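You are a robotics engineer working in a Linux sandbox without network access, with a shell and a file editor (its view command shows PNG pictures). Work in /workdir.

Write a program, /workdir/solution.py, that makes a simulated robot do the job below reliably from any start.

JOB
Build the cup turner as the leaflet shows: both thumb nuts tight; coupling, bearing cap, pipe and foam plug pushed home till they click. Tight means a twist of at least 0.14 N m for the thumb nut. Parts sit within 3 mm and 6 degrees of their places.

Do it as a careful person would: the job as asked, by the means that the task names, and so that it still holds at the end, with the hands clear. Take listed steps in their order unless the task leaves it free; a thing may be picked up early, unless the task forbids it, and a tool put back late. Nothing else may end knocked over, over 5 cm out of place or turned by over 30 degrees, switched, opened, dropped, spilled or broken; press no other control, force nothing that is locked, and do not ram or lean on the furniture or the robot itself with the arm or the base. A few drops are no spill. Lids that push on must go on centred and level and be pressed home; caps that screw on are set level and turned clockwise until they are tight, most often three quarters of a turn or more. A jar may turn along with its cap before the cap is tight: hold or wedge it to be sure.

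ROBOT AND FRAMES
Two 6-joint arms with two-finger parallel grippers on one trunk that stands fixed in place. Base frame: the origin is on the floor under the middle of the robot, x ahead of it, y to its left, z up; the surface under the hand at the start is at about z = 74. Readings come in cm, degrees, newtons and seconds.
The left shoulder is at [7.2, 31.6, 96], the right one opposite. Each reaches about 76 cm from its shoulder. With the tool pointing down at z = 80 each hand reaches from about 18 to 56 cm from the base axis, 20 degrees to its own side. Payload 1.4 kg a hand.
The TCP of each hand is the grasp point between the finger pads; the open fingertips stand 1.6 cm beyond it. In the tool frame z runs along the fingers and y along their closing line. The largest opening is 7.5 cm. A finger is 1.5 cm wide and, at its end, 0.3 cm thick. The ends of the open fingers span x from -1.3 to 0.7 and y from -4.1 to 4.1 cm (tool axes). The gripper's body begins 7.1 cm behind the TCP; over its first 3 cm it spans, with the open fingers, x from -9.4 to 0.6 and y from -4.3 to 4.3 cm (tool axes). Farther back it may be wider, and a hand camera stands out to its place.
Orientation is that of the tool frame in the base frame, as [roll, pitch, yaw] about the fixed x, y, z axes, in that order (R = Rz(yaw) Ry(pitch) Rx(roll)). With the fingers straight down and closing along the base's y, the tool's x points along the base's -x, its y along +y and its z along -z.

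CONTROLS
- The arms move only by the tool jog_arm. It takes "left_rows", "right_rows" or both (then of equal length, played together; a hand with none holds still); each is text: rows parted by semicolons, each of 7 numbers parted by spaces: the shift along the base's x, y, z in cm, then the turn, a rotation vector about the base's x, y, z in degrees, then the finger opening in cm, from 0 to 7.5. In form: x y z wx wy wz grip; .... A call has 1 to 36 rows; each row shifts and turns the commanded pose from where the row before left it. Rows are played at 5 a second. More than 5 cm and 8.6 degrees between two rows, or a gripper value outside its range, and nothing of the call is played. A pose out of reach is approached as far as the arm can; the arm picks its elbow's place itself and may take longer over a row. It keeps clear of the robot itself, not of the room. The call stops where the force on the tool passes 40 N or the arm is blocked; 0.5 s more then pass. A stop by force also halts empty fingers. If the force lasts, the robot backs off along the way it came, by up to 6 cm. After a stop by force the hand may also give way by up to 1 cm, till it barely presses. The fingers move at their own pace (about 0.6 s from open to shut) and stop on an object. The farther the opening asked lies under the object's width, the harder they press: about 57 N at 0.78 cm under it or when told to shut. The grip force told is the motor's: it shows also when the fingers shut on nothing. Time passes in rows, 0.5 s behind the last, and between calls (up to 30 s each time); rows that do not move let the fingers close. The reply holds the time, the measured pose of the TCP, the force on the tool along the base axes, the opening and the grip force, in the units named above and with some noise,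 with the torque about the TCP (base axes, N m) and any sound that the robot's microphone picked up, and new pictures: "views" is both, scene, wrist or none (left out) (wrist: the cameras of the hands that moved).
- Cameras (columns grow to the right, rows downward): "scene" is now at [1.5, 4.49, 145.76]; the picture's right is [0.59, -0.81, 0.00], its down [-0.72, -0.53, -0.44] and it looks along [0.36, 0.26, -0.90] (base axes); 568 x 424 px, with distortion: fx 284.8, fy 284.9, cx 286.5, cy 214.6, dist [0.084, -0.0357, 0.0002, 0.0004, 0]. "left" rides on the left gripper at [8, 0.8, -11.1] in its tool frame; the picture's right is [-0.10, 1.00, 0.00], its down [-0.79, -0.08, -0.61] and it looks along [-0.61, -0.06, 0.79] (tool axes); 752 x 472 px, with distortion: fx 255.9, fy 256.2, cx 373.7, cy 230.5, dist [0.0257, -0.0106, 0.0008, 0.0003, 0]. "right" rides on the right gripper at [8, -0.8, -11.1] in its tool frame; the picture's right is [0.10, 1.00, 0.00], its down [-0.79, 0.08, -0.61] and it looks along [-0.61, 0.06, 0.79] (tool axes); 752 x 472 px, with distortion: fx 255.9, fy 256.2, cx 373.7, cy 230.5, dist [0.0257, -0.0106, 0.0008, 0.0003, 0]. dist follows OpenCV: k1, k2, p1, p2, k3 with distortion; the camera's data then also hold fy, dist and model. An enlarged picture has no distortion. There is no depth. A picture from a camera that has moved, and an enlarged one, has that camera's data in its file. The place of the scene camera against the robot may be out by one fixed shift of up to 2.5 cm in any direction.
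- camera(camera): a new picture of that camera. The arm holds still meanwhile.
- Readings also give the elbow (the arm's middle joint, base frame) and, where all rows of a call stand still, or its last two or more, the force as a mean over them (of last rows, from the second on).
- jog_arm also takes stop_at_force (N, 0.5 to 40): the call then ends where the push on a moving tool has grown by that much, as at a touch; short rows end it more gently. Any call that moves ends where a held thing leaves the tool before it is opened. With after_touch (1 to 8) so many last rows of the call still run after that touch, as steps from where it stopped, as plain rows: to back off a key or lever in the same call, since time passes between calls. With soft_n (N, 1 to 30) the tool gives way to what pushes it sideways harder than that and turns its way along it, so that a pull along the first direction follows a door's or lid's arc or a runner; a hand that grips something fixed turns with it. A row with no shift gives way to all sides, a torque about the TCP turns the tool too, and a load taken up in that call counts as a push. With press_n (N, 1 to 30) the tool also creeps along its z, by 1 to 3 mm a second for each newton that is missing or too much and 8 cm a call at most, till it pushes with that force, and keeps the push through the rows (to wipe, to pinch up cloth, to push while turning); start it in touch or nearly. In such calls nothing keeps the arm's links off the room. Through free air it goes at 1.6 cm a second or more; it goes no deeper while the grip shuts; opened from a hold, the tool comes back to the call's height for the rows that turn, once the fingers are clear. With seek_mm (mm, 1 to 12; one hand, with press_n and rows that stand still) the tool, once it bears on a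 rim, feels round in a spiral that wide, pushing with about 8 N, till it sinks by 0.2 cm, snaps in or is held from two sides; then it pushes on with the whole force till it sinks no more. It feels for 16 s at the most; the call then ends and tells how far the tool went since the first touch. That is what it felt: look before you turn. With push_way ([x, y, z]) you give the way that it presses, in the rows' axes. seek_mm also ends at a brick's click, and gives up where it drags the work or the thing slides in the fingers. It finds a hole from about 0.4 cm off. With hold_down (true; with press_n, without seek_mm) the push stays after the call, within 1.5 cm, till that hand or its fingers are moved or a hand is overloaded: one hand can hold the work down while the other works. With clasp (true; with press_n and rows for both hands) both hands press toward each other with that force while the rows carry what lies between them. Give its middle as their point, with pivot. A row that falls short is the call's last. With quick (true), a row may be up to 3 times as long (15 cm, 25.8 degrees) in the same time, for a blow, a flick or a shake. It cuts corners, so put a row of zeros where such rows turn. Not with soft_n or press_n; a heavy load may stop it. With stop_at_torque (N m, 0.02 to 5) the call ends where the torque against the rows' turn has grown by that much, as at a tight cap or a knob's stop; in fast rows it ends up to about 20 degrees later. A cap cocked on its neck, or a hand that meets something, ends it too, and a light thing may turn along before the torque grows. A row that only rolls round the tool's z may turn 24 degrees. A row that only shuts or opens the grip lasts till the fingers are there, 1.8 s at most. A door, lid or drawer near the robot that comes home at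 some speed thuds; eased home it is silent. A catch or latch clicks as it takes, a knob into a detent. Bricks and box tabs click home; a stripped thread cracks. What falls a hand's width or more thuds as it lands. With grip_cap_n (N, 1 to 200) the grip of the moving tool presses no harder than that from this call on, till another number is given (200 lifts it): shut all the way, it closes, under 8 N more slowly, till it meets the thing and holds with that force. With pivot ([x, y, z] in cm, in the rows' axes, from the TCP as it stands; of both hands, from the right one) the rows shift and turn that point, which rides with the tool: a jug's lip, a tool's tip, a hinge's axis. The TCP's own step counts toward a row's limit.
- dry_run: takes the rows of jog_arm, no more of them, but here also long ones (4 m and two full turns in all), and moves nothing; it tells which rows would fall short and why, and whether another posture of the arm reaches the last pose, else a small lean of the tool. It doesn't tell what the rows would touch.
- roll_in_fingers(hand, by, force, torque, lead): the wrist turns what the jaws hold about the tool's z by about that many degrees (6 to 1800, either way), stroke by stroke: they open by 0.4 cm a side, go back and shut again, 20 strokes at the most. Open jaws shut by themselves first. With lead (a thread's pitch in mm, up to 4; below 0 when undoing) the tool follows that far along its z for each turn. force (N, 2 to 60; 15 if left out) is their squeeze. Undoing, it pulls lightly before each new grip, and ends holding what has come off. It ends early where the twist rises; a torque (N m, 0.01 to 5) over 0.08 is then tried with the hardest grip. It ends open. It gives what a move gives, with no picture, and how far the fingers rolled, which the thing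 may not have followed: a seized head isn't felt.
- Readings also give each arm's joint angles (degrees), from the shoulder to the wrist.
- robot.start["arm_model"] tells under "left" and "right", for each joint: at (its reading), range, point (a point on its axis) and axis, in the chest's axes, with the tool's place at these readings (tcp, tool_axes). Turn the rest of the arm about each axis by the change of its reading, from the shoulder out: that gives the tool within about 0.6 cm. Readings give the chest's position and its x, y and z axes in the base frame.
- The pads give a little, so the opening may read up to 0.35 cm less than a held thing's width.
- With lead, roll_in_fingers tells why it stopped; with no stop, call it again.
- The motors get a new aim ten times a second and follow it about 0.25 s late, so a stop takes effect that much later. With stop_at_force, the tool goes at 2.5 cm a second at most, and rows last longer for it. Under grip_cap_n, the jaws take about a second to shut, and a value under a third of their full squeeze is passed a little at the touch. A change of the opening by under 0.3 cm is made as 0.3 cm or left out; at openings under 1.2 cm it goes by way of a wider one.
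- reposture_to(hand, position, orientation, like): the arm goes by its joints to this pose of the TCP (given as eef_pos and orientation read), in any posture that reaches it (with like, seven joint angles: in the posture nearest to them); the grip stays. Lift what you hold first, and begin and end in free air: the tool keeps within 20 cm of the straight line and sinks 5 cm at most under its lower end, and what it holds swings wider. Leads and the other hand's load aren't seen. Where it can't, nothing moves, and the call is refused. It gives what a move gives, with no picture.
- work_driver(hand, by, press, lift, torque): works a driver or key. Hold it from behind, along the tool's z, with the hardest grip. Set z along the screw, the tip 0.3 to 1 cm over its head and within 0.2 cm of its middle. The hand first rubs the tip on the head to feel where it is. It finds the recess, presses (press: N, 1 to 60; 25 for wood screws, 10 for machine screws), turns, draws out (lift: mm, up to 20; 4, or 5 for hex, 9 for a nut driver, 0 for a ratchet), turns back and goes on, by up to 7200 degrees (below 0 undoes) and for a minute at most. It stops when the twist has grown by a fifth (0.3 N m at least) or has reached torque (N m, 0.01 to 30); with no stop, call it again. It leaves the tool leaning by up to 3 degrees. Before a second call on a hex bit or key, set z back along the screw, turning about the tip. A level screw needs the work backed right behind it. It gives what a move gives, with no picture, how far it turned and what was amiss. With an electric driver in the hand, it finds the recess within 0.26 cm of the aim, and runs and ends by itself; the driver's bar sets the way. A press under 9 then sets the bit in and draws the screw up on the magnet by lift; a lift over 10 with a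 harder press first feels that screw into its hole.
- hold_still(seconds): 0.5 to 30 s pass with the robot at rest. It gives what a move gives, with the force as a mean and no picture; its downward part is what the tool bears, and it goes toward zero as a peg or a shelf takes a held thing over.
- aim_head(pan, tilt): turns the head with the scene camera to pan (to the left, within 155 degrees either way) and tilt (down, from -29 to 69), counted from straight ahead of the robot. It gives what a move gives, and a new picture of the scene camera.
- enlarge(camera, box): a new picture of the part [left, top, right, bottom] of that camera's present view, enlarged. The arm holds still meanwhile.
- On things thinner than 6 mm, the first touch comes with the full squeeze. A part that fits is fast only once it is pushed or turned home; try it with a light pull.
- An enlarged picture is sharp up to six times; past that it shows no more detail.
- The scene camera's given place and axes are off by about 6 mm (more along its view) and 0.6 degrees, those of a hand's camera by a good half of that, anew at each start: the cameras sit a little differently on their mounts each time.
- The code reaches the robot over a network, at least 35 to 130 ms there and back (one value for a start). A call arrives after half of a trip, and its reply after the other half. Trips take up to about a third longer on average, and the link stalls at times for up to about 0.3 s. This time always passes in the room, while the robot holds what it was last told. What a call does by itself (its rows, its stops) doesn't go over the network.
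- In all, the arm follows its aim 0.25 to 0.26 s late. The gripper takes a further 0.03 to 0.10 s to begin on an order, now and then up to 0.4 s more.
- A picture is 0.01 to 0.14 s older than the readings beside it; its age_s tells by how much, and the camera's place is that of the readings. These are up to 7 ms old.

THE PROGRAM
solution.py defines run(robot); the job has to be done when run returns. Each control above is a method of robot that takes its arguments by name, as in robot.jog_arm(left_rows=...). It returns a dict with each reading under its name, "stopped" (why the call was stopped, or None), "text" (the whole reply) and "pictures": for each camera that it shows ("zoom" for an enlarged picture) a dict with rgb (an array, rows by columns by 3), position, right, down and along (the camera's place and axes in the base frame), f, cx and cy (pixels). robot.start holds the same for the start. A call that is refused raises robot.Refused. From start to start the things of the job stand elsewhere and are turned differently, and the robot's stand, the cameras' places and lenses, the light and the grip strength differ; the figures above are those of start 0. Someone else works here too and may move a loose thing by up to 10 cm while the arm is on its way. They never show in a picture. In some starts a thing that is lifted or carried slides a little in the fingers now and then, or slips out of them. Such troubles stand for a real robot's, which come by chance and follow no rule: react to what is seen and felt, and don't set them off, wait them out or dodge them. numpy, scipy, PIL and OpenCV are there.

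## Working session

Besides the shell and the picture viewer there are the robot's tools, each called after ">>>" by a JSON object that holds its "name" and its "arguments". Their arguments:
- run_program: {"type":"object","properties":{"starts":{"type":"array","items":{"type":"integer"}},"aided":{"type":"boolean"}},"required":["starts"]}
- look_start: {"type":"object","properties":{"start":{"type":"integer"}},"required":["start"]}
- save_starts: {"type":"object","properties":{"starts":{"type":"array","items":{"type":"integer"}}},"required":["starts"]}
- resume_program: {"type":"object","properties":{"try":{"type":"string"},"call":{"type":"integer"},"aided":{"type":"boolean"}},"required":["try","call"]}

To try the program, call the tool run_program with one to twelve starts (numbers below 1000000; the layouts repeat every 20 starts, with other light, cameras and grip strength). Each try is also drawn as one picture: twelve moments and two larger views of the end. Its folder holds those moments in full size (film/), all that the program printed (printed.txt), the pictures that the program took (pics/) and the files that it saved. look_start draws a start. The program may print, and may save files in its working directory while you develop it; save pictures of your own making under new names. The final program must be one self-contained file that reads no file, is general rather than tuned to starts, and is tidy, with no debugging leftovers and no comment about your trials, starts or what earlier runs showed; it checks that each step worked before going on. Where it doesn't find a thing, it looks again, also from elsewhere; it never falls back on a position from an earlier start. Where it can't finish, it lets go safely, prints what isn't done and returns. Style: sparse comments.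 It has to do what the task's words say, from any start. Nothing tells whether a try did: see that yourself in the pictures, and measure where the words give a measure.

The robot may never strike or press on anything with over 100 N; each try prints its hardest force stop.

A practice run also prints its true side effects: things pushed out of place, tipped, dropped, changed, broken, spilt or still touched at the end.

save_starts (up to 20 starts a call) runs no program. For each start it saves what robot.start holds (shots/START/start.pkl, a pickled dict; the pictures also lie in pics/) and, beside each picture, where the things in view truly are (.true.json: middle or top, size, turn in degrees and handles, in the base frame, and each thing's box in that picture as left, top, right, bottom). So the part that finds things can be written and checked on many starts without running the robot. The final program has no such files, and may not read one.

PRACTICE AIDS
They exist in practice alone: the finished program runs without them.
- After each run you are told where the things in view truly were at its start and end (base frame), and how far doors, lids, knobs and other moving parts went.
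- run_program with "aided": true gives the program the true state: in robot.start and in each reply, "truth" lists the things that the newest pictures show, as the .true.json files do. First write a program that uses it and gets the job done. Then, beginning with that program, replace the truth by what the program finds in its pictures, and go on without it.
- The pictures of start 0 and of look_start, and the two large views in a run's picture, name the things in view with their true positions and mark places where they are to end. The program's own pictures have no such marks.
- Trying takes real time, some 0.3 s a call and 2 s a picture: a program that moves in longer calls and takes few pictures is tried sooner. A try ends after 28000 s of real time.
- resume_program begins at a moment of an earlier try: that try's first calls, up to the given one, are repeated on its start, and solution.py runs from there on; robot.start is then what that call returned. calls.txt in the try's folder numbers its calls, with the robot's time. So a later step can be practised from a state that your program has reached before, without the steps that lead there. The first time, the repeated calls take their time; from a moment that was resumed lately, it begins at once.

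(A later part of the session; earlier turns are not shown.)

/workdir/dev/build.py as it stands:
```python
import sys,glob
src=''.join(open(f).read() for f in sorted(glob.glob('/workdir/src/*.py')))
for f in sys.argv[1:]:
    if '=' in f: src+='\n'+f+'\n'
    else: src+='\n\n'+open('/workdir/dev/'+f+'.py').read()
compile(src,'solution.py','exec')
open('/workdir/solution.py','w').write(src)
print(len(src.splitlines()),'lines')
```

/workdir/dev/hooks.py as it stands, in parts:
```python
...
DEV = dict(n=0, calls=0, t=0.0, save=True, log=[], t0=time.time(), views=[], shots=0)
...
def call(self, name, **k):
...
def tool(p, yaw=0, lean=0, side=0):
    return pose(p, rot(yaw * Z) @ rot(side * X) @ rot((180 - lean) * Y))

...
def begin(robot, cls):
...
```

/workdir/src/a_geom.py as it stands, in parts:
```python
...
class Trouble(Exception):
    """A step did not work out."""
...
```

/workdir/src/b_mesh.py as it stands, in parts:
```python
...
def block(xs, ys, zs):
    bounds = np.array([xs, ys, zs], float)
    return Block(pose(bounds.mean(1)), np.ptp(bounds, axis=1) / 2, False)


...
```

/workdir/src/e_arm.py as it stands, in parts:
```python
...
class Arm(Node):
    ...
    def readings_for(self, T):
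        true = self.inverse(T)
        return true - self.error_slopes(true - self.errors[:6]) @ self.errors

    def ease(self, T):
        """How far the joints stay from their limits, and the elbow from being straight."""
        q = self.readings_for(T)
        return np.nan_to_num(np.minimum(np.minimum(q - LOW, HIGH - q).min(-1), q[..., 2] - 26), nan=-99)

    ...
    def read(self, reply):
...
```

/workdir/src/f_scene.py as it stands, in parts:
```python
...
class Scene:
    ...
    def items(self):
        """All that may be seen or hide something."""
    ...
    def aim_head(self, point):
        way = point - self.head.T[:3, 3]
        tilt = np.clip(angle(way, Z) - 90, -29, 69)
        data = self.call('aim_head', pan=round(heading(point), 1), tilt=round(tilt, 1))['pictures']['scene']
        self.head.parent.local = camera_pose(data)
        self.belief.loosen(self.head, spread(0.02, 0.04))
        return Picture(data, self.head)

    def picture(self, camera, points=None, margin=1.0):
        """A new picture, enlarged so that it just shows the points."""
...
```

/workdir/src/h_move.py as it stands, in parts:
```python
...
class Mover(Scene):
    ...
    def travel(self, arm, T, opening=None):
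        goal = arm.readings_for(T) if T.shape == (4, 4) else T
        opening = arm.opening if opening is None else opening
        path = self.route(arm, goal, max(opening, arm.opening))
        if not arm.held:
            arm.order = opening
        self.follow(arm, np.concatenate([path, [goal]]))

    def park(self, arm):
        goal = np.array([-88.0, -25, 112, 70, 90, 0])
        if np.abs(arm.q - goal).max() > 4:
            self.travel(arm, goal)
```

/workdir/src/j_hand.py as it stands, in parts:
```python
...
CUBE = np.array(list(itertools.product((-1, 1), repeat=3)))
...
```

```bash
cd /workdir; cat src/f_scene.py src/h_move.py src/i_plan.py
```

```text
# ---------------------------------------------------------------- the scene, and looking at it

class Thing(Node):
    def __init__(self, name, shape):
        super().__init__()
        self.name, self.shape, self.item = name, shape, Item(shape.mesh, self)
        self.known = self.fitted = False

    def corners(self):
        return apply(self.T, self.shape.mesh.corners)

    def play(self):
        """How far it may have given way since it was last seen."""
        if isinstance(self.parent, Arm):
            return np.array([0.3, 0.03, 0.3, 1, 6, 1])
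        if self.fitted:
            return np.array([0.08, 0.03, 0.03, 0.3, 2.5, 0.3]) if 'upright' in self.name else spread(0.06, 1)
        return np.array([0.3, 0.3, 0.03, 0.3, 0.3, 12 / self.shape.mesh.radius]) * ('board' not in self.name)


class Scene:
    def __init__(self, robot):
        self.robot, self.belief, self.sounds = robot, Belief(), ''
        self.left, self.right = self.arms = [Arm(robot, side, self.belief) for side in ('left', 'right')]
        self.table = Node(local=pose((35, 20, 74)))
        self.belief.reset(self.table, (0, 0, 0.3, 0.05, 0.05, 0))
        trunk = Node()
        self.belief.reset(trunk, spread(1.2, 0))
        self.head = Node(Node(trunk, camera_pose(robot.start['pictures']['scene'])))
        self.belief.reset(self.head, spread((0.6, 0.6, 0.9), 0.6))
        self.cameras = {'scene': self.head, 'left': self.left.camera, 'right': self.right.camera}
        self.lenses = {name: Picture(robot.start['pictures'][name], node) for name, node in self.cameras.items()}
        self.things = {name: Thing(name, shape) for name, shape in make_shapes().items()}
        self.plate = Item(Mesh(box((-15, 12.5), (-75, 75), (87, 89))), Node())
        self.limbs = [Mesh(lathe([(0, -3), (r, -3), (r, norm(np.subtract(b, a)) + 3), (0, norm(np.subtract(b, a)) + 3)],
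                                 pose(a, between(Z, np.subtract(b, a))), 8)) for _, a, b, r in self.left.links]

    def call(self, name, **arguments):
        reply = getattr(self.robot, name)(**arguments)
        self.sounds += reply.get('heard') or ''
        if 'left_eef_pos' in reply:
            for arm in self.arms:
                arm.read(reply)
        return reply

    def known(self):
        return [thing for thing in self.things.values() if thing.known]

    def put(self, thing, parent, T, sigma):
        """Sets the belief about a thing anew; sigma is in the parent's axes."""
        thing.parent, thing.local, thing.known = parent, inv(parent.T) @ T, True
        self.belief.reset(thing, sigma)

    def attach(self, thing, parent, keep, sigma):
        """Lets a thing ride with another node; keep tells which of its six unknowns carry over."""
        T = thing.T
        J = np.kron(np.eye(2), parent.T[:3, :3].T) @ self.belief.slopes(thing, parent, T[:3, 3])
        self.belief.recast(thing, np.diag(keep) @ J)
        self.belief.loosen(thing, sigma)
        thing.parent, thing.local = parent, inv(parent.T) @ T

    def items(self):
        """All that may be seen or hide something."""
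        out = [thing.item for thing in self.known()] + [self.plate]
        for arm in self.arms:
            frames = arm.frames(arm.true(arm.q))
            out += arm.finger_items() + [Item(arm.body, arm)]
            out += [Item(mesh, Node(local=frames[link[0]])) for mesh, link in zip(self.limbs, arm.links)]
        return out

    def aim_head(self, point):
        way = point - self.head.T[:3, 3]
        tilt = np.clip(angle(way, Z) - 90, -29, 69)
        data = self.call('aim_head', pan=round(heading(point), 1), tilt=round(tilt, 1))['pictures']['scene']
        self.head.parent.local = camera_pose(data)
        self.belief.loosen(self.head, spread(0.02, 0.04))
        return Picture(data, self.head)

    def picture(self, camera, points=None, margin=1.0):
        """A new picture, enlarged so that it just shows the points."""
        lens = self.lenses[camera]
        if points is not None:
            pixels = np.clip(lens.project(points), 0, lens.size)
            border = margin * lens.f[0] / norm(np.mean(points, 0) - lens.node.T[:3, 3])
            half = max(((np.ptp(pixels, axis=0) / 2 + border) / lens.size).max(), 1 / 12) * lens.size
            if half[0] < 0.42 * lens.size[0]:
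                middle = np.clip((pixels.min(0) + pixels.max(0)) / 2, half, lens.size - half)
                box_ = [int(round(v)) for v in (*(middle - half), *(middle + half))]
                return Picture(self.call('enlarge', camera=camera, box=box_)['pictures']['zoom'], lens.node)
        return Picture(self.call('camera', camera=camera)['pictures'][camera], lens.node)

    def register(self, pic):
        """Corrects the belief by a picture; what is not where it should be is sought again a little farther off."""
        before = self.belief.state()
        first = self.match(pic)
        poor = [n for n, (score, count) in first.items() if isinstance(n, Thing) and score < 0.32 and count >= 25]
        if not poor:
            return first
        after, loose = self.belief.state(), set()
        for node in poor + [pic.node.parent]:
            while isinstance(node, (Thing, Arm)):
                loose.add(node)
                node = node.parent
        self.belief.restore(before)
        for node in loose:
            self.belief.loosen(node, node.play())
        second = self.match(pic)
        gains = {n: second.get(n, (0,))[0] - score for n, (score, count) in first.items() if count >= 25}
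        if max(gains[n] for n in poor) > 0.12 and sum(gains.values()) > 0.1:
            return second
        self.belief.restore(after)
        return first

    def match(self, pic):
        """Fits what is known to a picture, the surest first; tells how well each node's edges agree."""
        belief, others, scores = self.belief, self.items(), {}
        todo = [i for i in others if isinstance(i.node, Thing)]
        if pic.node is not self.head and pic.node.parent.opening > 0.8:
            todo += [i for i in others if i.node is pic.node.parent and i.mesh is not i.node.body]
        while todo:
            tracks = [t for t in (Track(pic, item, others) for item in todo) if t.count >= 10]
            if not tracks:
                break
            blurs = np.array([belief.blur(t) for t in tracks])
            limit = 5 if blurs.min() < 5 else 1.7 * blurs.min()
            batch, todo = ([t for t, b in zip(tracks, blurs) if (b <= limit) == near] for near in (True, False))
            items, todo, before = [t.item for t in batch], [t.item for t in todo], belief.state()
            reach = np.clip(2.5 * blurs[blurs <= limit].max(), 3, 12)
            trials = []
            for step in [None] if limit == 5 else belief.leads(pic, batch, int(min(12 + 3 * limit, 120))):
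                fitted = belief.fit(pic, items, others, reach, step)
                trials.append((agreement(fitted)[0], step, fitted, {i.node: agreement(fitted, i.node) for i in items},
                               belief.state()))
                belief.restore(before)
            _, step, fitted, found, after = max(trials, key=lambda trial: trial[0])
            good = [i for i in items if found[i.node][0] > (0.3 if step is None else 0.38)]
            if len(good) == len(items):
                belief.restore(after)
            elif good:
                belief.fit(pic, good, others, reach, step)
            scores.update(found)
        return scores


# ---------------------------------------------------------------- moving

def tremor(moving, still):
    """A fading tremor that frees the joints of their friction."""
    sizes = np.r_[np.full(moving - 1, 1.8), np.linspace(2, 0.8, still), 0]
    return np.outer(sizes * (-1) ** np.arange(len(sizes)), FRICTION * (1, 1, -1, 1, -1, 1))


class Mover(Scene):
    def other(self, arm):
        return self.right if arm is self.left else self.left

    def jog(self, plans, **options):
        """Plays the joint aims of one or both arms; tells why it stopped, if it did."""
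        rows = {arm: [] for arm in plans}
        for aims in zip(*plans.values()):
            count = max(arm.strides(arm.aim, aim, 3 if 'quick' in options else 1) for arm, aim in zip(plans, aims))
            for arm, aim in zip(plans, aims):
                rows[arm] += arm.rows(arm.aim, aim, count)
                arm.aim = aim
        for k in range(0, max(map(len, rows.values())), 36):
            texts = {arm.side + '_rows': ';'.join(rows[arm][k:k + 36]) for arm in plans}
            stopped = self.call('jog_arm', views='none', **texts, **options)['stopped']
            if stopped:
                for arm in plans:
                    arm.aim = arm.q
                return stopped

    def follow(self, arm, path):
        """Moves through free air."""
        if np.isnan(path).any():
            raise Trouble('a pose is out of reach')
        if self.jog({arm: arm.aims(path)}):
            raise Trouble(f'the {arm.side} arm was stopped')
        arm.aim = arm.q + np.clip(arm.aim - arm.q, -1.3 * FRICTION, 1.3 * FRICTION)

    def slide(self, arm, T, pace=1.0):
        self.follow(arm, arm.line(T, pace))

    def shake(self, arm, path, rows=9, **options):
        if np.isnan(path).any():
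            raise Trouble('a pose is out of reach')
        if self.jog({arm: np.concatenate([path, [path[-1]] * rows]) + tremor(len(path), rows)}, **options):
            raise Trouble(f'the {arm.side} arm was stopped')

    def settle(self, arm, T, within=0.1, tip=None):
        """Brings the tool, or its point tip, within that distance of its place in free air."""
        for gain in (0.75, 0.5, 0.4, 0.3):
            miss = gap(arm.T, T)
            lever = 0 * Z if tip is None else tip - arm.T[:3, 3]
            if norm(miss[:3] + np.cross(miss[3:], lever) * RAD) < within and norm(miss[3:]) < 7 * within:
                return
            self.shake(arm, arm.readings_for(T[None]))
            arm.aim = arm.aim + gain * (arm.q - arm.aim)

    def fingers(self, arm, opening, **options):
        arm.order = float(np.clip(opening, 0, WIDEST))
        self.jog({arm: [arm.aim]}, **options)

    def room(self, arm=None, without=(), extra=()):
        """What an arm has to keep clear of."""
        blocks = carried([block((-30, 60), (-100, 100), (-10, 0))], self.table.T)
        for thing in self.known():
            if thing not in without and (arm is None or thing is not arm.held):
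                blocks += carried(thing.shape.blocks, thing.T)
        if arm is not None and self.other(arm) not in without:
            blocks += self.other(arm).blocks()
        return Solids(blocks + list(extra))

    def clearance(self, arm, room, q, hand):
        true = arm.true(q)
        return min(room.clearance(moved(arm.forward(true), hand)), room.clearance(arm.link_balls(true)),
                   TRUNK.clearance(moved(arm.forward(q), hand)) + 0.7)

    def load(self, arm, opening):
        hand = arm.hand_balls(opening)
        return np.concatenate([hand, moved(arm.held.local, arm.held.shape.balls)]) if arm.held else hand

    def route(self, arm, goal, opening):
        """Joint readings that lead to the goal with room to spare."""
        room, hand, random = self.room(arm), self.load(arm, opening), self.belief.random
        ends = [(arm.forward(q)[:3, 3], self.clearance(arm, room, q, hand)) for q in (arm.q, goal)]

        def steps(points, pace):
            legs = []
                n = max(norm((b - a)[:3]) / 4.2, norm((b - a)[3:]) / 7.5) / pace
                legs.append(np.linspace(a, b, int(n) + 2)[1:])
            return np.concatenate(legs)

        def free(points, spare):
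            for q in random.permutation(steps(points, 0.5)):
                at = arm.forward(q)[:3, 3]
                need = min([spare] + [c - 0.25 + 0.15 * norm(at - p) for p, c in ends])
                if self.clearance(arm, room, q, hand) < need:
                    return False
            return True

        routes = [[arm.q, goal]]
        for k in range(260):
            lifts = np.array([[0, -1, -0.3, 0.6, 0, 0]]) * random.uniform(2, 14 + k / 8, (2, 1))
            vias = np.array([arm.q, goal]) + lifts + random.normal(size=(2, 6)) * k / 14
            vias = np.clip(vias, np.maximum(LOW + 2, (-180, -90, 26, -90, 0, -180)), HIGH - 2)
            routes.append([arm.q, *[vias, vias[:1], vias[1:], [vias.mean(0)]][k % 4], goal])
        routes.sort(key=lambda points: len(steps(points, 0.5)))
        for spare in (2.2, 1.0):
            for points in routes:
                if free(points, spare):
                    return steps(points, 0.75 if arm.held else 1.0)
        raise Trouble(f'the {arm.side} arm finds no way')

    def travel(self, arm, T, opening=None):
        goal = arm.readings_for(T) if T.shape == (4, 4) else T
        opening = arm.opening if opening is None else opening
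        path = self.route(arm, goal, max(opening, arm.opening))
        if not arm.held:
            arm.order = opening
        self.follow(arm, np.concatenate([path, [goal]]))

    def park(self, arm):
        goal = np.array([-88.0, -25, 112, 70, 90, 0])
        if np.abs(arm.q - goal).max() > 4:
            self.travel(arm, goal)


# ---------------------------------------------------------------- choosing grips

class Station:
    """Where an arm may grip a thing that stands at one of the places, and that comes or leaves by the shift way."""

    def __init__(self, arm, grips, places, way, room, margins, push=None):
        self.arm, self.grips, self.places, self.room = arm, grips, places, room
        self.way, self.margins, self.checked = way, margins, {}
        self.poses = self.places @ np.array([grip.T for grip in self.grips])[:, None]
        self.rough = np.full(self.poses.shape[:2], np.inf)
        down = self.poses[..., 2, 2] < 0.3
        poses = self.poses[down]
        ease = np.min([arm.ease(P) for P in (poses, shifted(poses, way), poses @ BACK_OFF)], 0)
        cost = (angle(poses[:, :3, 2], -Z) / 35) ** 2 + 14 / np.maximum(ease, 1)
        if push is not None:
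            cost += np.abs(arm.give(arm.readings_for(poses), poses[:, :3, 3], push)).max(1) / 4
        self.rough[down] = np.where(ease > 3.5, cost, np.inf)

    def check(self, g, t):
        """The added cost of a tight place, and the opening that fits there."""
        arm, P = self.arm, self.poses[g, t]
        poses = np.array([P, P @ pose((0, 0, -1.5)), P @ BACK_OFF, shifted(P, self.way / 2), shifted(P, self.way)])
        for k, margin in enumerate(self.margins):
            opening = min(self.grips[g].width + 2 * margin, WIDEST)
            hand, least = arm.hand_balls(opening), np.inf
            for T in poses:
                least = min(least, self.room.clearance(moved(T, hand), 1.5))
                if least < 0.1:
                    break
            else:
                least = min(least, self.room.clearance(arm.link_balls(arm.inverse(P)), 2.5) - 1,
                            *(TRUNK.clearance(moved(T, hand)) for T in arm.forward(arm.readings_for(poses[::2]))))
            if least >= 0.1:
                return 0.45 / (least + 0.1) + 0.8 * k, opening
        return np.inf, None

    def best(self, g):
        """The cost, the twin and the opening for one grip."""
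        if g not in self.checked:
            found = (np.inf, None, None)
            for t in np.argsort(self.rough[g])[:12]:
                if self.rough[g, t] + 0.3 >= found[0]:
                    break
                extra, opening = self.check(g, t)
                if self.rough[g, t] + extra < found[0]:
                    found = (self.rough[g, t] + extra, t, opening)
            self.checked[g] = found
        return self.checked[g]


def common_grip(*stations, limit=40.0):
    """The cost and number of the cheapest grip that serves at all the stations."""
    own = np.array([grip.cost for grip in stations[0].grips])
    bounds, found = own + sum(station.rough.min(1) + 0.3 for station in stations), (limit, None)
    for g in np.argsort(bounds):
        if bounds[g] >= found[0]:
            break
        cost = own[g]
        for station in stations:
            cost += station.best(g)[0] if cost < found[0] else np.inf
        if cost < found[0]:
            found = (cost, g)
    return found if found[1] is not None else (np.inf, None)
```

```bash
cd /workdir; cat src/j_hand.py src/k_nut.py src/l_push.py; cat dev/off.py dev/replay.py dev/t1.py dev/t2.py dev/t3.py dev/t4.py; cat dev/lg.sh
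```

```text
# ---------------------------------------------------------------- taking and placing

# gates: how far short of its seat a part's tip meets something. proud: how far short it stays under a light push.
Seat = namedtuple('Seat', 'host at way gates tip scatter proud', defaults=[0])
SEATS = {
    'motor upright': Seat('base', (-11.5, 0, 2.1), -Z, [1.5], (0, 0, -1.5), (0.1, 0.1, 0)),
    'pipe upright': Seat('base', (-0.5, 0, 2.1), -Z, [1.5], (0, 0, -1.5), (0.1, 0.1, 0)),
    'drip tray': Seat('base', (8.49, 0, 2.6), -Z, [0.4], (0, 0, -0.9), (0.12, 0.12, 0)),
    'motor': Seat('motor upright', (0.02, 0, 7.5), -Z, [3.4], (0, 0, 0), (0.12, 0.05, 0)),
    'clamp bar': Seat('motor upright', (0, 0, 10.5), -Z, [2.15], (0, 0, -0.6), (0.1, 0.1, 0)),
    'first nut': Seat('motor upright', (0, 3.7, 11.75), -Z, [0.96], (0, 0, -0.65), (0.1, 0.1, 0), 0.62),
    'second nut': Seat('motor upright', (0, -3.7, 11.75), -Z, [0.96], (0, 0, -0.65), (0.1, 0.1, 0), 0.62),
    'coupling': Seat('motor', (3.35, 0, 0), -X, [1.25], (-1.8, 0, 0), (0, 0.15, 0.15), 0.95),
    'bush': Seat('pipe upright', (0, 0, 7.5), -Z, [2.35], (0, 0, 0), (0.1, 0.02, 0)),
    'bearing cap': Seat('pipe upright', (0, 0, 9.7), -Z, [1.0], (0, 0, -0.7), (0.1, 0.1, 0), 0.7),
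    'pipe': Seat('coupling', (10, 0, 0), -X, [8.55, 1.8], (-10, 0, 0), (0, 0.2, 0.2), 1.5),
    'foam plug': Seat('pipe', (8.8, 0, 0), -X, [4.0], (-2.8, 0, 0), (0, 0.2, 0.2), 0.5),
}
CUBE = np.array(list(itertools.product((-1, 1), repeat=3)))


class Handler(Mover):
    def __init__(self, robot):
        super().__init__(robot)
        for shape in {thing.shape for thing in self.things.values()}:
            own, kept = Solids(shape.blocks), []
            for grip in shape.grips:
                hand = self.left.hand_balls(grip.width + 0.8)
                hand[hand[:, 2] < -3, 3] += 0.1
                if own.clearance(moved(grip.T, hand)) > 0.15:
                    kept.append(grip)
            shape.grips = kept

    def seat(self, thing):
        """The pose that a part is to have, and the direction in which it goes there."""
        seat = SEATS[thing.name]
        host = self.things[seat.host].T
        if thing.name == 'pipe':
            host = pose(host[:3, 3], between(host[:3, 0], self.things['bush'].T[:3, 3] - host[:3, 3]) @ host[:3, :3])
        return host @ pose(seat.at), host[:3, :3] @ seat.way

    def source(self, arm, thing):
        room = self.room(arm, (thing, self.other(arm)))
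        return Station(arm, thing.shape.grips, thing.T @ thing.shape.twins, 4 * Z, room, (1.1, 0.5))

    def target(self, arm, thing, grips):
        (T, way), seat, room = self.seat(thing), SEATS[thing.name], self.room(arm, (thing, self.other(arm)))
        push = 16 * way if seat.proud and 'nut' not in thing.name else None
        return Station(arm, grips, T @ thing.shape.twins, -way * (seat.gates[0] + 2), room, (0.45,), push)

    def close_look(self, camera, point, radius):
        return self.register(self.picture(camera, point + radius * CUBE, 0))

    def in_view(self, camera, point, radius):
        """Whether the camera has a fair sight of what lies around the point."""
        lens = self.lenses[camera]
        local = apply(inv(lens.node.T), point + 0.6 * radius * CUBE)
        if local[:, 2].min() < 3 or not lens.inside(lens.pixels(local)).all():
            return False
        return hidden(lens.node.T, self.items(), local - radius * unit(local)).mean() < 0.6

    def take(self, arm, thing, grip, width, opening):
        """Closes the fingers on a thing, with the tool at the pose grip in the thing's frame."""
        self.travel(arm, thing.T @ grip @ BACK_OFF, opening)
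        self.belief.loosen(thing, thing.play() / 3)
        if self.register(self.picture(arm.side)).get(thing, (0,))[0] < 0.3:
            raise Trouble(f'the {thing.name} is not seen')
        self.slide(arm, thing.T @ grip @ pose((0, 0, -1.2)))
        self.register(self.picture(arm.side, thing.corners(), 2.0))
        self.slide(arm, thing.T @ grip @ pose((0, 0, -0.2)), 0.5)
        self.settle(arm, thing.T @ grip, 0.13)
        soft = thing.name == 'foam plug'
        self.fingers(arm, (width - 1.2) * soft, grip_cap_n=200)
        if soft:
            self.jog({arm: [arm.aim] * 5})
        say('gripped', thing.name, width, arm.opening, gap(thing.T @ grip, arm.T))
        if not width - 0.7 - soft < arm.opening < width + 0.3:
            raise Trouble(f'the fingers missed the {thing.name}')
        self.attach(thing, arm, (1, 0, 1, 0, 1, 0), (0.04, 0.04, 0.04, 0.7, 0.7, 0.7))
        pads = thing.local @ grip
        thing.local = pose(pads[:3, 3] * (1, 0, 1), between(pads[:3, 1], Y) @ pads[:3, :3]) @ inv(grip)
        arm.held, arm.width = thing, width
        if soft:
            squash = np.diag([1, arm.opening / width, 1])
            thing.item = Item(thing.shape.mesh, thing, pose(R=grip[:3, :3] @ squash @ grip[:3, :3].T))

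    def fitting(self, arm, thing):
        """The twin with which the held part suits its seat best, and the opening for letting go there."""
        return self.target(arm, thing, [Grip(inv(thing.local), arm.width, 0)]).best(0)[1:]

    def short(self, thing):
        """How far the part's tip is from its seat: along the way in, and to the side."""
        (T, way), tip = self.seat(thing), SEATS[thing.name].tip
        miss = apply(T, tip) - apply(thing.T, tip)
        return miss @ way, norm(np.cross(miss, way))

    def offered(self, thing, twin, short, aside=(0, 0, 0)):
        """The tool's pose with the held part that far short of its seat."""
        T, way = self.seat(thing)
        return shifted(T @ pose(aside) @ thing.shape.twins[twin], -way * short) @ inv(thing.local)

    def watch_tip(self, arm, thing, all_eyes):
        tip = apply(thing.T, SEATS[thing.name].tip)
        own = self.in_view(arm.side, tip, 1)
        self.close_look(arm.side, tip, 3 if own else 30)
        if all_eyes or not own:
            for camera in (self.other(arm).side, 'scene'):
                if self.in_view(camera, tip, 2):
                    self.close_look(camera, tip, 5)

    def feed(self, arm, thing, T, force):
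        path = arm.line(T, max(0.2, norm(gap(arm.T, T)[:3]) / 16))
        lead = arm.give(path[-1], arm.T[:3, 3], force * self.seat(thing)[1])
        self.shake(arm, path + np.linspace(0, 1, len(path))[:, None] * lead, 4)
        say('fed', self.short(thing), arm.force, inv(self.seat(thing)[0])[:3, :3] @ (thing.T - self.seat(thing)[0])[:3, 3])
        return self.short(thing)[0]

    def insert(self, arm, thing, twin):
        """Feeds the held part into its seat with a light push, trying a little to the side where it catches."""
        seat = SEATS[thing.name]
        bite = 0.6 if seat.way[2] else 1.6
        for gate, end in zip(seat.gates, [g + 0.6 for g in seat.gates[1:]] + [seat.proud]):
            for attempt in range(18):
                a = attempt * 2.4
                aside = np.array([np.cos(a), np.sin(a), np.cos(a)]) * seat.scatter * np.sqrt(attempt / 3)
                if attempt % 6 == 0:
                    self.slide(arm, self.offered(thing, twin, gate + 0.5), 0.6)
                    self.watch_tip(arm, thing, attempt > 0)
                    self.settle(arm, self.offered(thing, twin, gate + 0.3, aside), 0.08, apply(thing.T, seat.tip))
                else:
                    self.shake(arm, arm.line(self.offered(thing, twin, gate + 0.3, aside), 0.4), 5)
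                say('try', attempt, aside, self.short(thing))
                if gate - end > 1.5 * bite:
                    if self.feed(arm, thing, self.offered(thing, twin, gate - bite, aside), 0.5) > gate - 0.65 * bite:
                        continue
                    aside = 0 * aside
                final = end == seat.proud
                if self.feed(arm, thing, self.offered(thing, twin, end - 0.15, aside), 3 if final else 0.5) < end + (0.2 if final else 0.9):
                    break
            else:
                raise Trouble(f'the {thing.name} does not go in')

    def release(self, arm, thing, opening):
        self.shake(arm, arm.q[None], 3)
        self.fingers(arm, opening)
        arm.held, thing.fitted, thing.item = None, True, Item(thing.shape.mesh, thing)
        self.put(thing, self.things[SEATS[thing.name].host], self.seat(thing)[0], spread(0.1, 1.5))
        self.slide(arm, arm.T @ BACK_OFF, 0.8)
        self.register(self.picture(arm.side))
        say(thing.name, 'sits', gap(pose(SEATS[thing.name].at), thing.local))

    def fetch(self, thing, arms=None):
        plans = []
        for arm in arms or self.arms:
            stations = self.source(arm, thing), self.target(arm, thing, thing.shape.grips)
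            plans.append((*common_grip(*stations), arm, stations))
        cost, g, arm, (source, target) = min(plans, key=lambda plan: plan[0])
        say(thing.name, 'plan', [p[0] for p in plans], g is not None and (source.grips[g].T[:3, 3], source.poses[g, source.best(g)[1]][:3, 2], target.poses[g, target.best(g)[1]][:3, 2], source.best(g), target.best(g)))
        self.park(self.other(arm))
        grip, (_, twin, opening) = source.grips[g], source.best(g)
        self.take(arm, thing, thing.shape.twins[twin] @ grip.T, grip.width, opening)
        self.slide(arm, shifted(arm.T, 4 * Z), 0.7)
        return arm

    def bring(self, arm, thing):
        twin, opening = self.fitting(arm, thing)
        self.travel(arm, self.offered(thing, twin, SEATS[thing.name].gates[0] + 2))
        self.belief.loosen(thing, thing.play() / 4)
        self.register(self.picture(arm.side))
        return twin, opening


# ---------------------------------------------------------------- thumb nuts

PITCH, TIGHT = 0.1, 0.26  # cm for a turn, and the twist to aim at in N m


class Screwer(Handler):
    def over_nut(self, nut, yaws):
        """Tool poses that hold a nut from above."""
        host = self.things['motor upright'].T
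        centre = host @ pose((*SEATS[nut.name].at[:2], nut.local[2, 3] + 1.25))
        return centre @ about(2, np.asarray(yaws) - heading(host[:3, 0])) @ turn(180 * Y)

    def swing(self, arm, nut):
        """The first and last yaw of the longest free stroke."""
        yaws, room, hand = np.arange(270, -271, -5), self.room(arm, (nut,)), arm.hand_balls(4.2)
        poses = self.over_nut(nut, yaws)
        free = [e > 7 and self.clearance(arm, room, q, hand[hand[:, 2] < -2]) > 0.5
                for e, q in zip(arm.ease(poses), arm.readings_for(poses))]
        runs = [[yaw for _, yaw in run] for good, run in itertools.groupby(zip(free, yaws), lambda p: p[0]) if good]
        run = max(runs, key=len, default=[])
        if len(run) < 12:
            raise Trouble(f'there is no room to turn the {nut.name}')
        return run[0], run[-1]

    def screw(self, arm, nut):
        """Runs the nut, which the hand holds on its stud, down and tightens it."""
        host, seat = self.things['motor upright'], SEATS[nut.name]
        if arm.held:
            arm.held = None
            self.put(nut, host, host.T @ pose(seat.at + seat.proud * Z), (0.03, 0.03, 0.08, 0.5, 0.5, 0))
        first, last = self.swing(arm, nut)

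        def yaw():
            return (first + last) / 2 + wrap(heading(-arm.T[:3, 0]) - (first + last) / 2)

        def arc(to, step, press=0.0):
            path = arm.readings_for(self.over_nut(nut, np.linspace(yaw(), to, int(abs(to - yaw()) / step) + 2)[1:]))
            return path + arm.give(path, nut.T[:3, 3], -press * Z)

        def tighten():
            self.fingers(arm, 0, grip_cap_n=200)
            aim, twists = yaw(), [0]
            while aim > last and (len(twists) < 12 or twists[-1] > 0.13):
                aim -= 5
                self.jog({arm: arm.aims(arc(aim, 20, 1.5))})
                twists.append(arm.moment[2])
                say('tighten', aim, yaw(), arm.moment)
                if np.mean(twists[-2:]) > TIGHT:
                    return True
            return False

        seated = False
        for stroke in range(32):
            self.fingers(arm, 0, grip_cap_n=18)
            if not 1.6 < arm.opening < 2.5:
                raise Trouble(f'the fingers missed the {nut.name}')
            if not seated:
                before = yaw()
                seated = self.jog({arm: arm.aims(arc(last, 15, 2.5))}, quick=True, stop_at_torque=0.11)
                seated = seated or arm.moment[2] > 0.13
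                nut.local[2, 3] = max(nut.local[2, 3] - PITCH * (before - yaw()) / 360, seat.at[2])
                say('stroke', stroke, seated, gap(self.over_nut(nut, yaw()), arm.T), arm.moment, arm.opening, nut.local[2, 3])
            if seated and yaw() > last + 45:
                if tighten():
                    break
                seated = False
            self.fingers(arm, 4.2)
            self.shake(arm, arc(first, 21), 4, quick=True)
            say('back', gap(self.over_nut(nut, yaw()), arm.T))
            if stroke % 5 == 2:
                self.belief.loosen(nut, 0.1 * np.eye(6)[2])
                self.close_look(arm.side, nut.T[:3, 3], 3)
        else:
            raise Trouble(f'the {nut.name} does not get tight')
        self.fingers(arm, 4.2, grip_cap_n=200)
        nut.fitted = True
        self.slide(arm, arm.T @ BACK_OFF)
        self.belief.loosen(nut, 0.1 * np.eye(6)[2])
        self.close_look(arm.side, nut.T[:3, 3], 3)
        say(nut.name, 'sits', gap(pose(seat.at), nut.local))


# ---------------------------------------------------------------- push fits

# A hand at the pose T that pushes along way, at a point given in the tool's frame
Push = namedtuple('Push', 'arm T point way')


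class Pusher(Screwer):
    def touch(self, arm, node, point, way, turns, opening, keep_off=()):
        """Sets the fingertips before a point of node, ready to push that way; all is given in the node's frame."""
        local = shifted(turns, point) @ pose((0, 0, -TIP))
        poses, ahead = node.T @ local, node.T[:3, :3] @ way
        q = arm.readings_for(poses)
        lead = arm.give(q, apply(node.T, point), 25 * ahead)
        ease = np.minimum(arm.ease(poses), arm.ease(poses @ BACK_OFF))
        ease = np.minimum(ease, np.nan_to_num(np.minimum(q + lead - LOW, HIGH - q - lead).min(1)))
        cost = np.where(ease > 3, np.abs(np.nan_to_num(lead)).max(1) / 2 + 25 / np.maximum(ease, 1), np.inf)
        room, hand = self.room(arm, extra=keep_off), arm.hand_balls(opening)
        for k in np.argsort(cost)[:np.isfinite(cost).sum()]:
            if all(self.clearance(arm, room, arm.readings_for(T), hand[hand[:, 2] < top]) > 0.5
                   for T, top in ((poses[k], -1), (shifted(poses[k], -2.5 * ahead), 2), (poses[k] @ BACK_OFF, 2))):
                break
        else:
            raise Trouble(f'the {arm.side} hand cannot reach the work')
        say('touch', cost[k], poses[k][:3, 2], poses[k][:3, 0], lead[k])
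        self.travel(arm, shifted(node.T @ local[k], -2.5 * ahead), max(opening, 1))
        self.register(self.picture(arm.side))
        arm.order = opening
        self.shake(arm, arm.line(shifted(node.T @ local[k], -0.4 * ahead), 0.6), 3)
        return Push(arm, node.T @ local[k], TIP * Z, ahead)

    def hold_base(self, arm, keep_off):
        turns = np.array([a @ b for a in about(1, np.arange(130, 231, 5)) for b in HALF_TURN])
        return self.touch(arm, self.things['base'], (11, 0, 2.1), -Z, turns, WIDEST, keep_off)

    def on_axis(self, arm, thing, x, keep_off=()):
        """Shut fingers before an end face."""
        turns = np.array([a @ b @ c for a in about(2, np.arange(-45, 46, 15) + 180 * (x > 0))
                          for b in about(1, np.arange(90, 151, 10)) for c in about(2, np.arange(0, 360, 45))])
        return self.touch(arm, thing, (x, 0, 0), -np.sign(x) * X, turns, 0, keep_off)

    def bear(self, loads, rows):
        paths = {}
        for push, force in loads:
            q = push.arm.readings_for(push.T)
            if np.isnan(q).any():
                raise Trouble('a pose is out of reach')
            paths[push.arm] = q + push.arm.give(q, apply(push.T, push.point), force * push.way) + tremor(1, rows)
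        return self.jog(paths)

    def press(self, push, stroke, most, brace=None):
        """Pushes ever harder, while the other hand keeps pace, till it clicks."""
        arm, way = push.arm, push.way

        def loads(force, lead):
            out = [(push._replace(T=shifted(push.T, (gone + lead) * way - trim)), force)]
            if brace:
                out.append((brace, (force > 0) * (min(6 + 1.3 * force, 31) if brace.way[2] < -0.7 else force - 1)))
            return out

        self.sounds, force, trim, stopped = '', 3, np.zeros(3), None
        gone = gap(push.T, arm.T)[:3] @ way
        while force <= most and gone < stroke and not ('snap' in self.sounds or 'click' in self.sounds):
            stopped = self.bear(loads(force, 0.12), 4)
            miss = apply(arm.T, push.point) - apply(push.T, push.point)
            force += 2 if miss @ way - gone < 0.3 else 0
            gone = miss @ way
            aside = miss - gone * way
            if norm(aside) > 1.5:
                break
            trim += 0.7 * unit(aside) * max(norm(aside) - 0.12, 0)
            say('press', force, gone, aside, arm.force, brace and (brace.arm.force, gap(brace.T, brace.arm.T)), DEV.get('spy', lambda: '')())
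        for share in (0.65, 0.3, 0):
            trim *= 0.5
            stopped = stopped or self.bear(loads(share * force, 0), 2)
        return 'snap' in self.sounds or 'click' in self.sounds

    def withdraw(self, push):
        self.slide(push.arm, shifted(push.arm.T, -3 * push.way))
exec(open('/workdir/dev/lib.py').read())
exec(open('/workdir/dev/hooks.py').read())
class R: pass
def mk(n):
    r=R(); r.start=dict(pickle.load(open(f'/workdir/shots/{n}/start.pkl','rb')))
    r.start['truth']=json.load(open(f'/workdir/shots/{n}/pics/000_scene.true.json'))['things']
    return r
DEV['offline']=True
# offline replay of a run's calls: R = Replay(run, first_call)
exec(open('/workdir/dev/off.py').read())
class Replay:
    def __init__(self, run, skip=0, start=None):
        d = glob.glob(f'/workdir/runs/{run}*')[0]
        self.log = pickle.load(open(d + '/log.pkl', 'rb'))
        fs = [f for f in sorted(glob.glob(d + '/pics/*.json'), key=lambda f: int(f.split('/')[-1].split('_')[0])) if 'true' not in f]
        idx = [i for i, (n, k, r) in enumerate(self.log) if n in ('camera', 'enlarge', 'aim_head')]
        self.files = dict(zip(idx, fs[-len(idx):])); self.i = skip
        self.start = start or [r for n, k, r in self.log[:skip] if 't' in r][-1]
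    def __getattr__(self, name):
        def f(**k):
            n, kk, r = self.log[self.i]
            if n != name: raise SystemExit(f'diverged at {self.i}: {n} vs {name}')
            r = dict(r)
            if self.i in self.files:
                fn = self.files[self.i]; d = json.load(open(fn)); d['rgb'] = np.array(Image.open(fn[:-5] + '.png').convert('RGB'))
                r['pictures'] = {fn.split('_')[-1][:-5]: d}
            self.i += 1
            return r
        return f
def main(robot):
    print(os.getcwd(), os.path.exists('/workdir/NOTES.md'), os.cpu_count())
    s = Mover(robot); from_truth(s)
    s.register(s.lenses['scene'])
    for a in s.arms:
        s.register(s.lenses[a.side]); say(a.errors, gap(a.camera.T, camera_pose(robot.start['pictures'][a.side])))
    a = s.left; B = s.things['base'].T; M = s.things['motor board'].T
    for T in (tool(B[:3, 3] + (0, 5, 14), 0, 0), tool(B[:3, 3] + (0, 5, 12), 70, 10), tool(M[:3, 3] + (-2, -8, 18), 30, 10), tool(B[:3, 3] + (2, 0, 10), -90, 0, -10), tool(B[:3, 3] + (0, 0, 8), 0, 30), tool(B[:3, 3] + (0, 5, 8), 0, 0)):
        s.travel(a, T); say('arrived', gap(a.T, T)); s.look('left', None); say(a.errors)
    rng = np.random.default_rng(0)
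    T0 = a.T
    for k in range(14):
        T = nudged(T0, rng.normal(size=6) * spread(0.15, 0.4) * (1 if k % 2 else 3))
        s.slide(a, T); out = [gap(a.T, T)[:3]]; dq = a.readings_for(T) - a.q
        for i in range(3):
            step = a.readings_for(T) - a.q
            step[np.abs(step) < 0.04 * np.array([0.5, 0.5, 0.6, 1, 1, 4])] = 0
            s.follow(a, a.q + np.outer((0.7, 1), step)); out.append(gap(a.T, T)[:3])
        say(*out, dq)
    # stiffness: press shut fingertips on the base
    s.fingers(a, 0)
    P = apply(s.things['base'].T, (-6, 0, 2.1))
    T = tool(P + 2.6 * Z); s.slide(a, T); s.settle(a, T); s.look('left', None)
    q0 = a.q.copy(); T = a.T
    for k in range(1, 16):
        d = k * 0.2 if k < 9 else 1.6 + (k - 8) * 0.4
        a2 = a.readings_for(shifted(T, -d * Z)); way = np.sign(a.readings_for(shifted(T, -Z)) - q0) * [0, 1, 1, 1, 0, 0]
        s.jog(a, [a2 + way * a.friction] * 3)
        say(f'{d:.1f}', 'tip above base', apply(inv(s.things['base'].T), a.T[:3, 3])[2] - 2.1, gap(T, a.T), a.force, a.aim - a.q)
        if k in (8, 15): s.look('left', None); say(a.errors)
    s.slide(a, shifted(T, 2 * Z))
    r = s.jog(a, list(a.line(shifted(T, -3 * Z), 0.3)), stop_at_force=10); say(r['text'], gap(T, a.T))
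    for k in range(3):
        s.jog(a, [a.aim] * 3); say(gap(T, a.T), a.force)
    T1 = a.T; s.jog(a, list(a.line(shifted(T1, 4 * Z), 1))); say(gap(T1, a.T))
    s.park(a); s.park(s.right); s.look('scene', None)
def main(robot):
    s = Mover(robot); a = s.left; rng = np.random.default_rng(0); out = []
    def dry(poses, tag):
        last, rows = a.forward(a.aim), []
        for T in poses:
            rows.append(' '.join(f'{v:.3f}' for v in (*gap(last, T), a.order))); last = T
        r = robot.dry_run(left_rows=';'.join(rows)); out.append((tag, poses, r['text'], s.right.q.copy(), a.order, s.right.order))
    s.park(s.right); s.travel(a, tool((32, 25, 98)))
    k = 0
    while k < 330:
        y, z = rng.uniform(-15, 70), rng.uniform(76, 100)
        T = tool((33, y, z), rng.uniform(-130, 130), *rng.normal(size=2) * 20)
        if a.ease(T) < 3 or a.ease(shifted(T, -10 * X)) < 2: continue
        dry([T, shifted(T, -24 * X)], 'body'); k += 1
    for TR in (tool((35, 0, 100), 90, 60), tool((35, 0, 100), 0, 0), tool((35, 0, 100), 0, 0, 70)):
        s.travel(a, tool((32, 35, 100))); a.order = 2.5; s.travel(s.right, TR, 2.5); s.fingers(a, 2.5); k = 0
        while k < 130:
            T = tool(TR[:3, 3] + rng.normal(size=3) * (3, 0, 3) * (k % 3), 0, 0, -rng.uniform(0, 90))
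            T = nudged(T, np.r_[0, 0, 0, rng.normal(size=3) * 15]) @ turn(rng.uniform(-110, 110) * Z)
            T0 = shifted(T, 26 * Y) if k % 2 else T @ pose((0, 0, -14))
            T1 = shifted(T, -4 * Y) if k % 2 else T @ pose((0, 0, 5))
            if min(a.ease(T), a.ease(T0)) < 3: continue
            dry([shifted(T0, 8 * Y), T0, T1], 'hand'); k += 1
    pickle.dump(out, open('dry.pkl', 'wb'))
def main(robot):
    s = begin(robot, Pusher); T = s.things
    L, R = s.arms
    keys = ('foam', 'banded', 'upright', 'base')
    p = T['foam plug']
    R.held, p.fitted, p.item = None, True, Item(p.shape.mesh, p)
    s.put(p, T['pipe'], T['pipe'].T @ pose((9.4, 0, 0)), (0.4, 0.05, 0.05, 0, 1, 1))
    s.slide(R, R.T @ BACK_OFF)
    s.register(s.picture('right')); say(p.local[:3, 3])
    brace = Push(L, shifted(L.T, -0.4 * Y), TIP * Z, -Y)
    push = s.on_axis(R, p, 2.8)
    checkpoint(s, 'foam push ready')
    DEV['spy'] = lambda: truth(s, *keys, cam='scene')
    say(s.press(push, 3, 24, brace))
    s.withdraw(push); s.withdraw(brace)
    s.belief.loosen(p, (0.5, 0, 0, 0, 0, 0))
    s.register(s.picture('right')); say(p.local[:3, 3])
    s.park(L); s.park(R)
    s.aim_head(T['bush'].T[:3, 3]); s.close_look('scene', T['bush'].T[:3, 3], 15)
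    say(truth(s, ''))
    checkpoint(s, 'foam done')
def main(robot):
    s = begin(robot, Pusher); T = s.things; from_truth(s)
    b = T['base']; arm = s.left
    s.park(s.right)
    turnby = wrap(-90 - heading(b.T[:3, 0]))
    best = None
    for flip in HALF_TURN:
        grip = pose((1.52, 0, 1.74 + TIP), rot(90 * Z) @ rot(180 * Y)) @ flip
        for t in (turnby, turnby - 360 * np.sign(turnby)):
            P = np.array([b.T @ turn(a * Z) @ grip for a in np.linspace(0, t, 20)])
            e = arm.ease(P).min(); say(t, e)
            if best is None or e > best[0]: best = (e, grip, t)
    e, grip, t = best
    s.travel(arm, b.T @ grip @ BACK_OFF, 3.7)
    s.register(s.picture('left'))
    s.slide(arm, b.T @ grip @ pose((0, 0, -1.0)))
    s.close_look(arm, b, apply(b.T, (1.5, 0, 2)), 4)
    s.settle(arm, b.T @ grip @ pose((0, 0, -0.6)), 0.12)
    P = b.T @ grip; q = arm.readings_for(P[None])
    s.shake(arm, q + arm.give(q[0], P[:3, 3], -3 * Z), 5)
    say(gap(P, arm.T), arm.force)
    s.fingers(arm, 0); say(arm.opening, gap(P, arm.T))
    s.close_look(arm, b, apply(b.T, (1.5, 0, 2)), 4)
    centre = b.T.copy()
    def at(a, h): return shifted(centre @ turn(a * Z) @ grip, h * Z)
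    def go(poses, w):
        q = arm.readings_for(np.array(poses))
        s.follow(arm, q + arm.give(q, np.array(poses)[:, :3, 3], w * Z))
    go([at(0, h) for h in np.linspace(0.3, 3, 8)], 4)
    say(gap(at(0, 3), arm.T), arm.force, arm.moment, arm.opening, truth(s, 'base', cam='left'))
    go([at(a, 3) for a in np.linspace(0, t, 40)], 4)
    say(gap(at(t, 3), arm.T), arm.force, arm.moment, arm.opening, truth(s, 'base', cam='left'))
    go([at(t, h) for h in np.linspace(3, -0.2, 10)], 0)
    s.fingers(arm, 3.5)
    s.slide(arm, arm.T @ BACK_OFF)
    say(truth(s, 'base', cam='left'))
#!/bin/bash
# usage: lg.sh [run dir prefix] ; shows the log with picture lines cut short
d=$(ls -d /workdir/runs/${1:-}* | tail -1); echo $d
awk -v W=${2:-150} '/ pic[0-9]+ /{ if (W>0) print substr($0,1,W); next } { print substr($0,1,420) }' $d/log.txt
```

```bash
cd /workdir; cat > dev/t5.py <<'EOF'
def main(robot):
    s = begin(robot, Mover); L, R = s.arms
    tr = {t['name']: t for t in robot.start['truth']}
    my, py = tr['motor parts board']['centre'][1], tr['pipe parts board']['centre'][1]
    _room = s.room
    s.room = lambda arm=None, without=(), extra=(): _room(arm, without, [block((10, 100), (-100, 100), (70, 89)), block((50, 100), (-100, 100), (70, 101)), block((-50, 100), (my + 28, 200), (0, 200))])
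    data = []
    def shot(cam, pts=None):
        r0 = len(DEV['log'])
        pic = s.picture(cam, pts, 0) if cam != 'aim' else s.aim_head(pts)
        r = s.call('hold_still', seconds=0.5)
        data.append(dict(cam='scene' if cam == 'aim' else cam, rgb=cv2.imencode('.png', pic.rgb)[1], f=pic.f, centre=pic.centre, dist=pic.dist, reply={k: v for k, v in r.items() if k != 'pictures'}, head=s.head.parent.local))
    try:
        s.park(L); s.park(R)
        shot('aim', np.array([36, (my + py) / 2, 75]))
        for x in (27, 50):
            for y in (my + 2, (my + py) / 2, py - 2):
                shot('scene', np.array([x, y, 76]) + CUBE * (14, 17, 1))
        for arm, y, xs in ((L, my, (24, 38)), (R, py, (27,))):
            for x in xs:
                for dx in range(0, 20, 2):
                    T = tool((x - dx, y, 99), 0, 0)
                    if arm.ease(T) > 4: break
                try: s.travel(arm, T)
                except Trouble as e: print(e, x); continue
                shot(arm.side)
                for dy in (-10, 10):
                    shot(arm.side, np.array([x + 3, y + dy, 76]) + CUBE * (12, 12, 1))
            s.park(arm)
    finally:
        pickle.dump(data, open('survey.pkl', 'wb'))
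        pickle.dump({k: v for k, v in robot.start.items()}, open('start.pkl', 'wb'))
EOF
python - <<'EOF'
import re
p='/workdir/src/h_move.py'; s=open(p).read()
s=s.replace("""        goal = arm.readings_for(T) if T.shape == (4, 4) else T
""","""        goal = arm.readings_for(T) if T.shape == (4, 4) else T
        if np.isnan(goal).any():
            raise Trouble('a pose is out of reach')
""")
open(p,'w').write(s)
EOF
python dev/build.py hooks t5; ls runs/035_start1 runs/035_start1/pics | head -60
```

```text
1751 lines
runs/035_start1:
calls.txt
film
film.png
log.pkl
log.txt
pics
printed.txt
solution.py
start.pkl
survey.pkl
views.pkl

runs/035_start1/pics:
000_left.json
000_left.png
000_right.json
000_right.png
000_scene.json
000_scene.png
005_scene.json
005_scene.png
007_zoom.json
007_zoom.png
009_zoom.json
009_zoom.png
011_zoom.json
011_zoom.png
013_zoom.json
013_zoom.png
016_zoom.json
016_zoom.png
018_zoom.json
018_zoom.png
022_left.json
022_left.png
024_zoom.json
024_zoom.png
026_zoom.json
026_zoom.png
030_left.json
030_left.png
032_zoom.json
032_zoom.png
034_zoom.json
034_zoom.png
040_right.json
040_right.png
042_zoom.json
042_zoom.png
044_zoom.json
044_zoom.png
```

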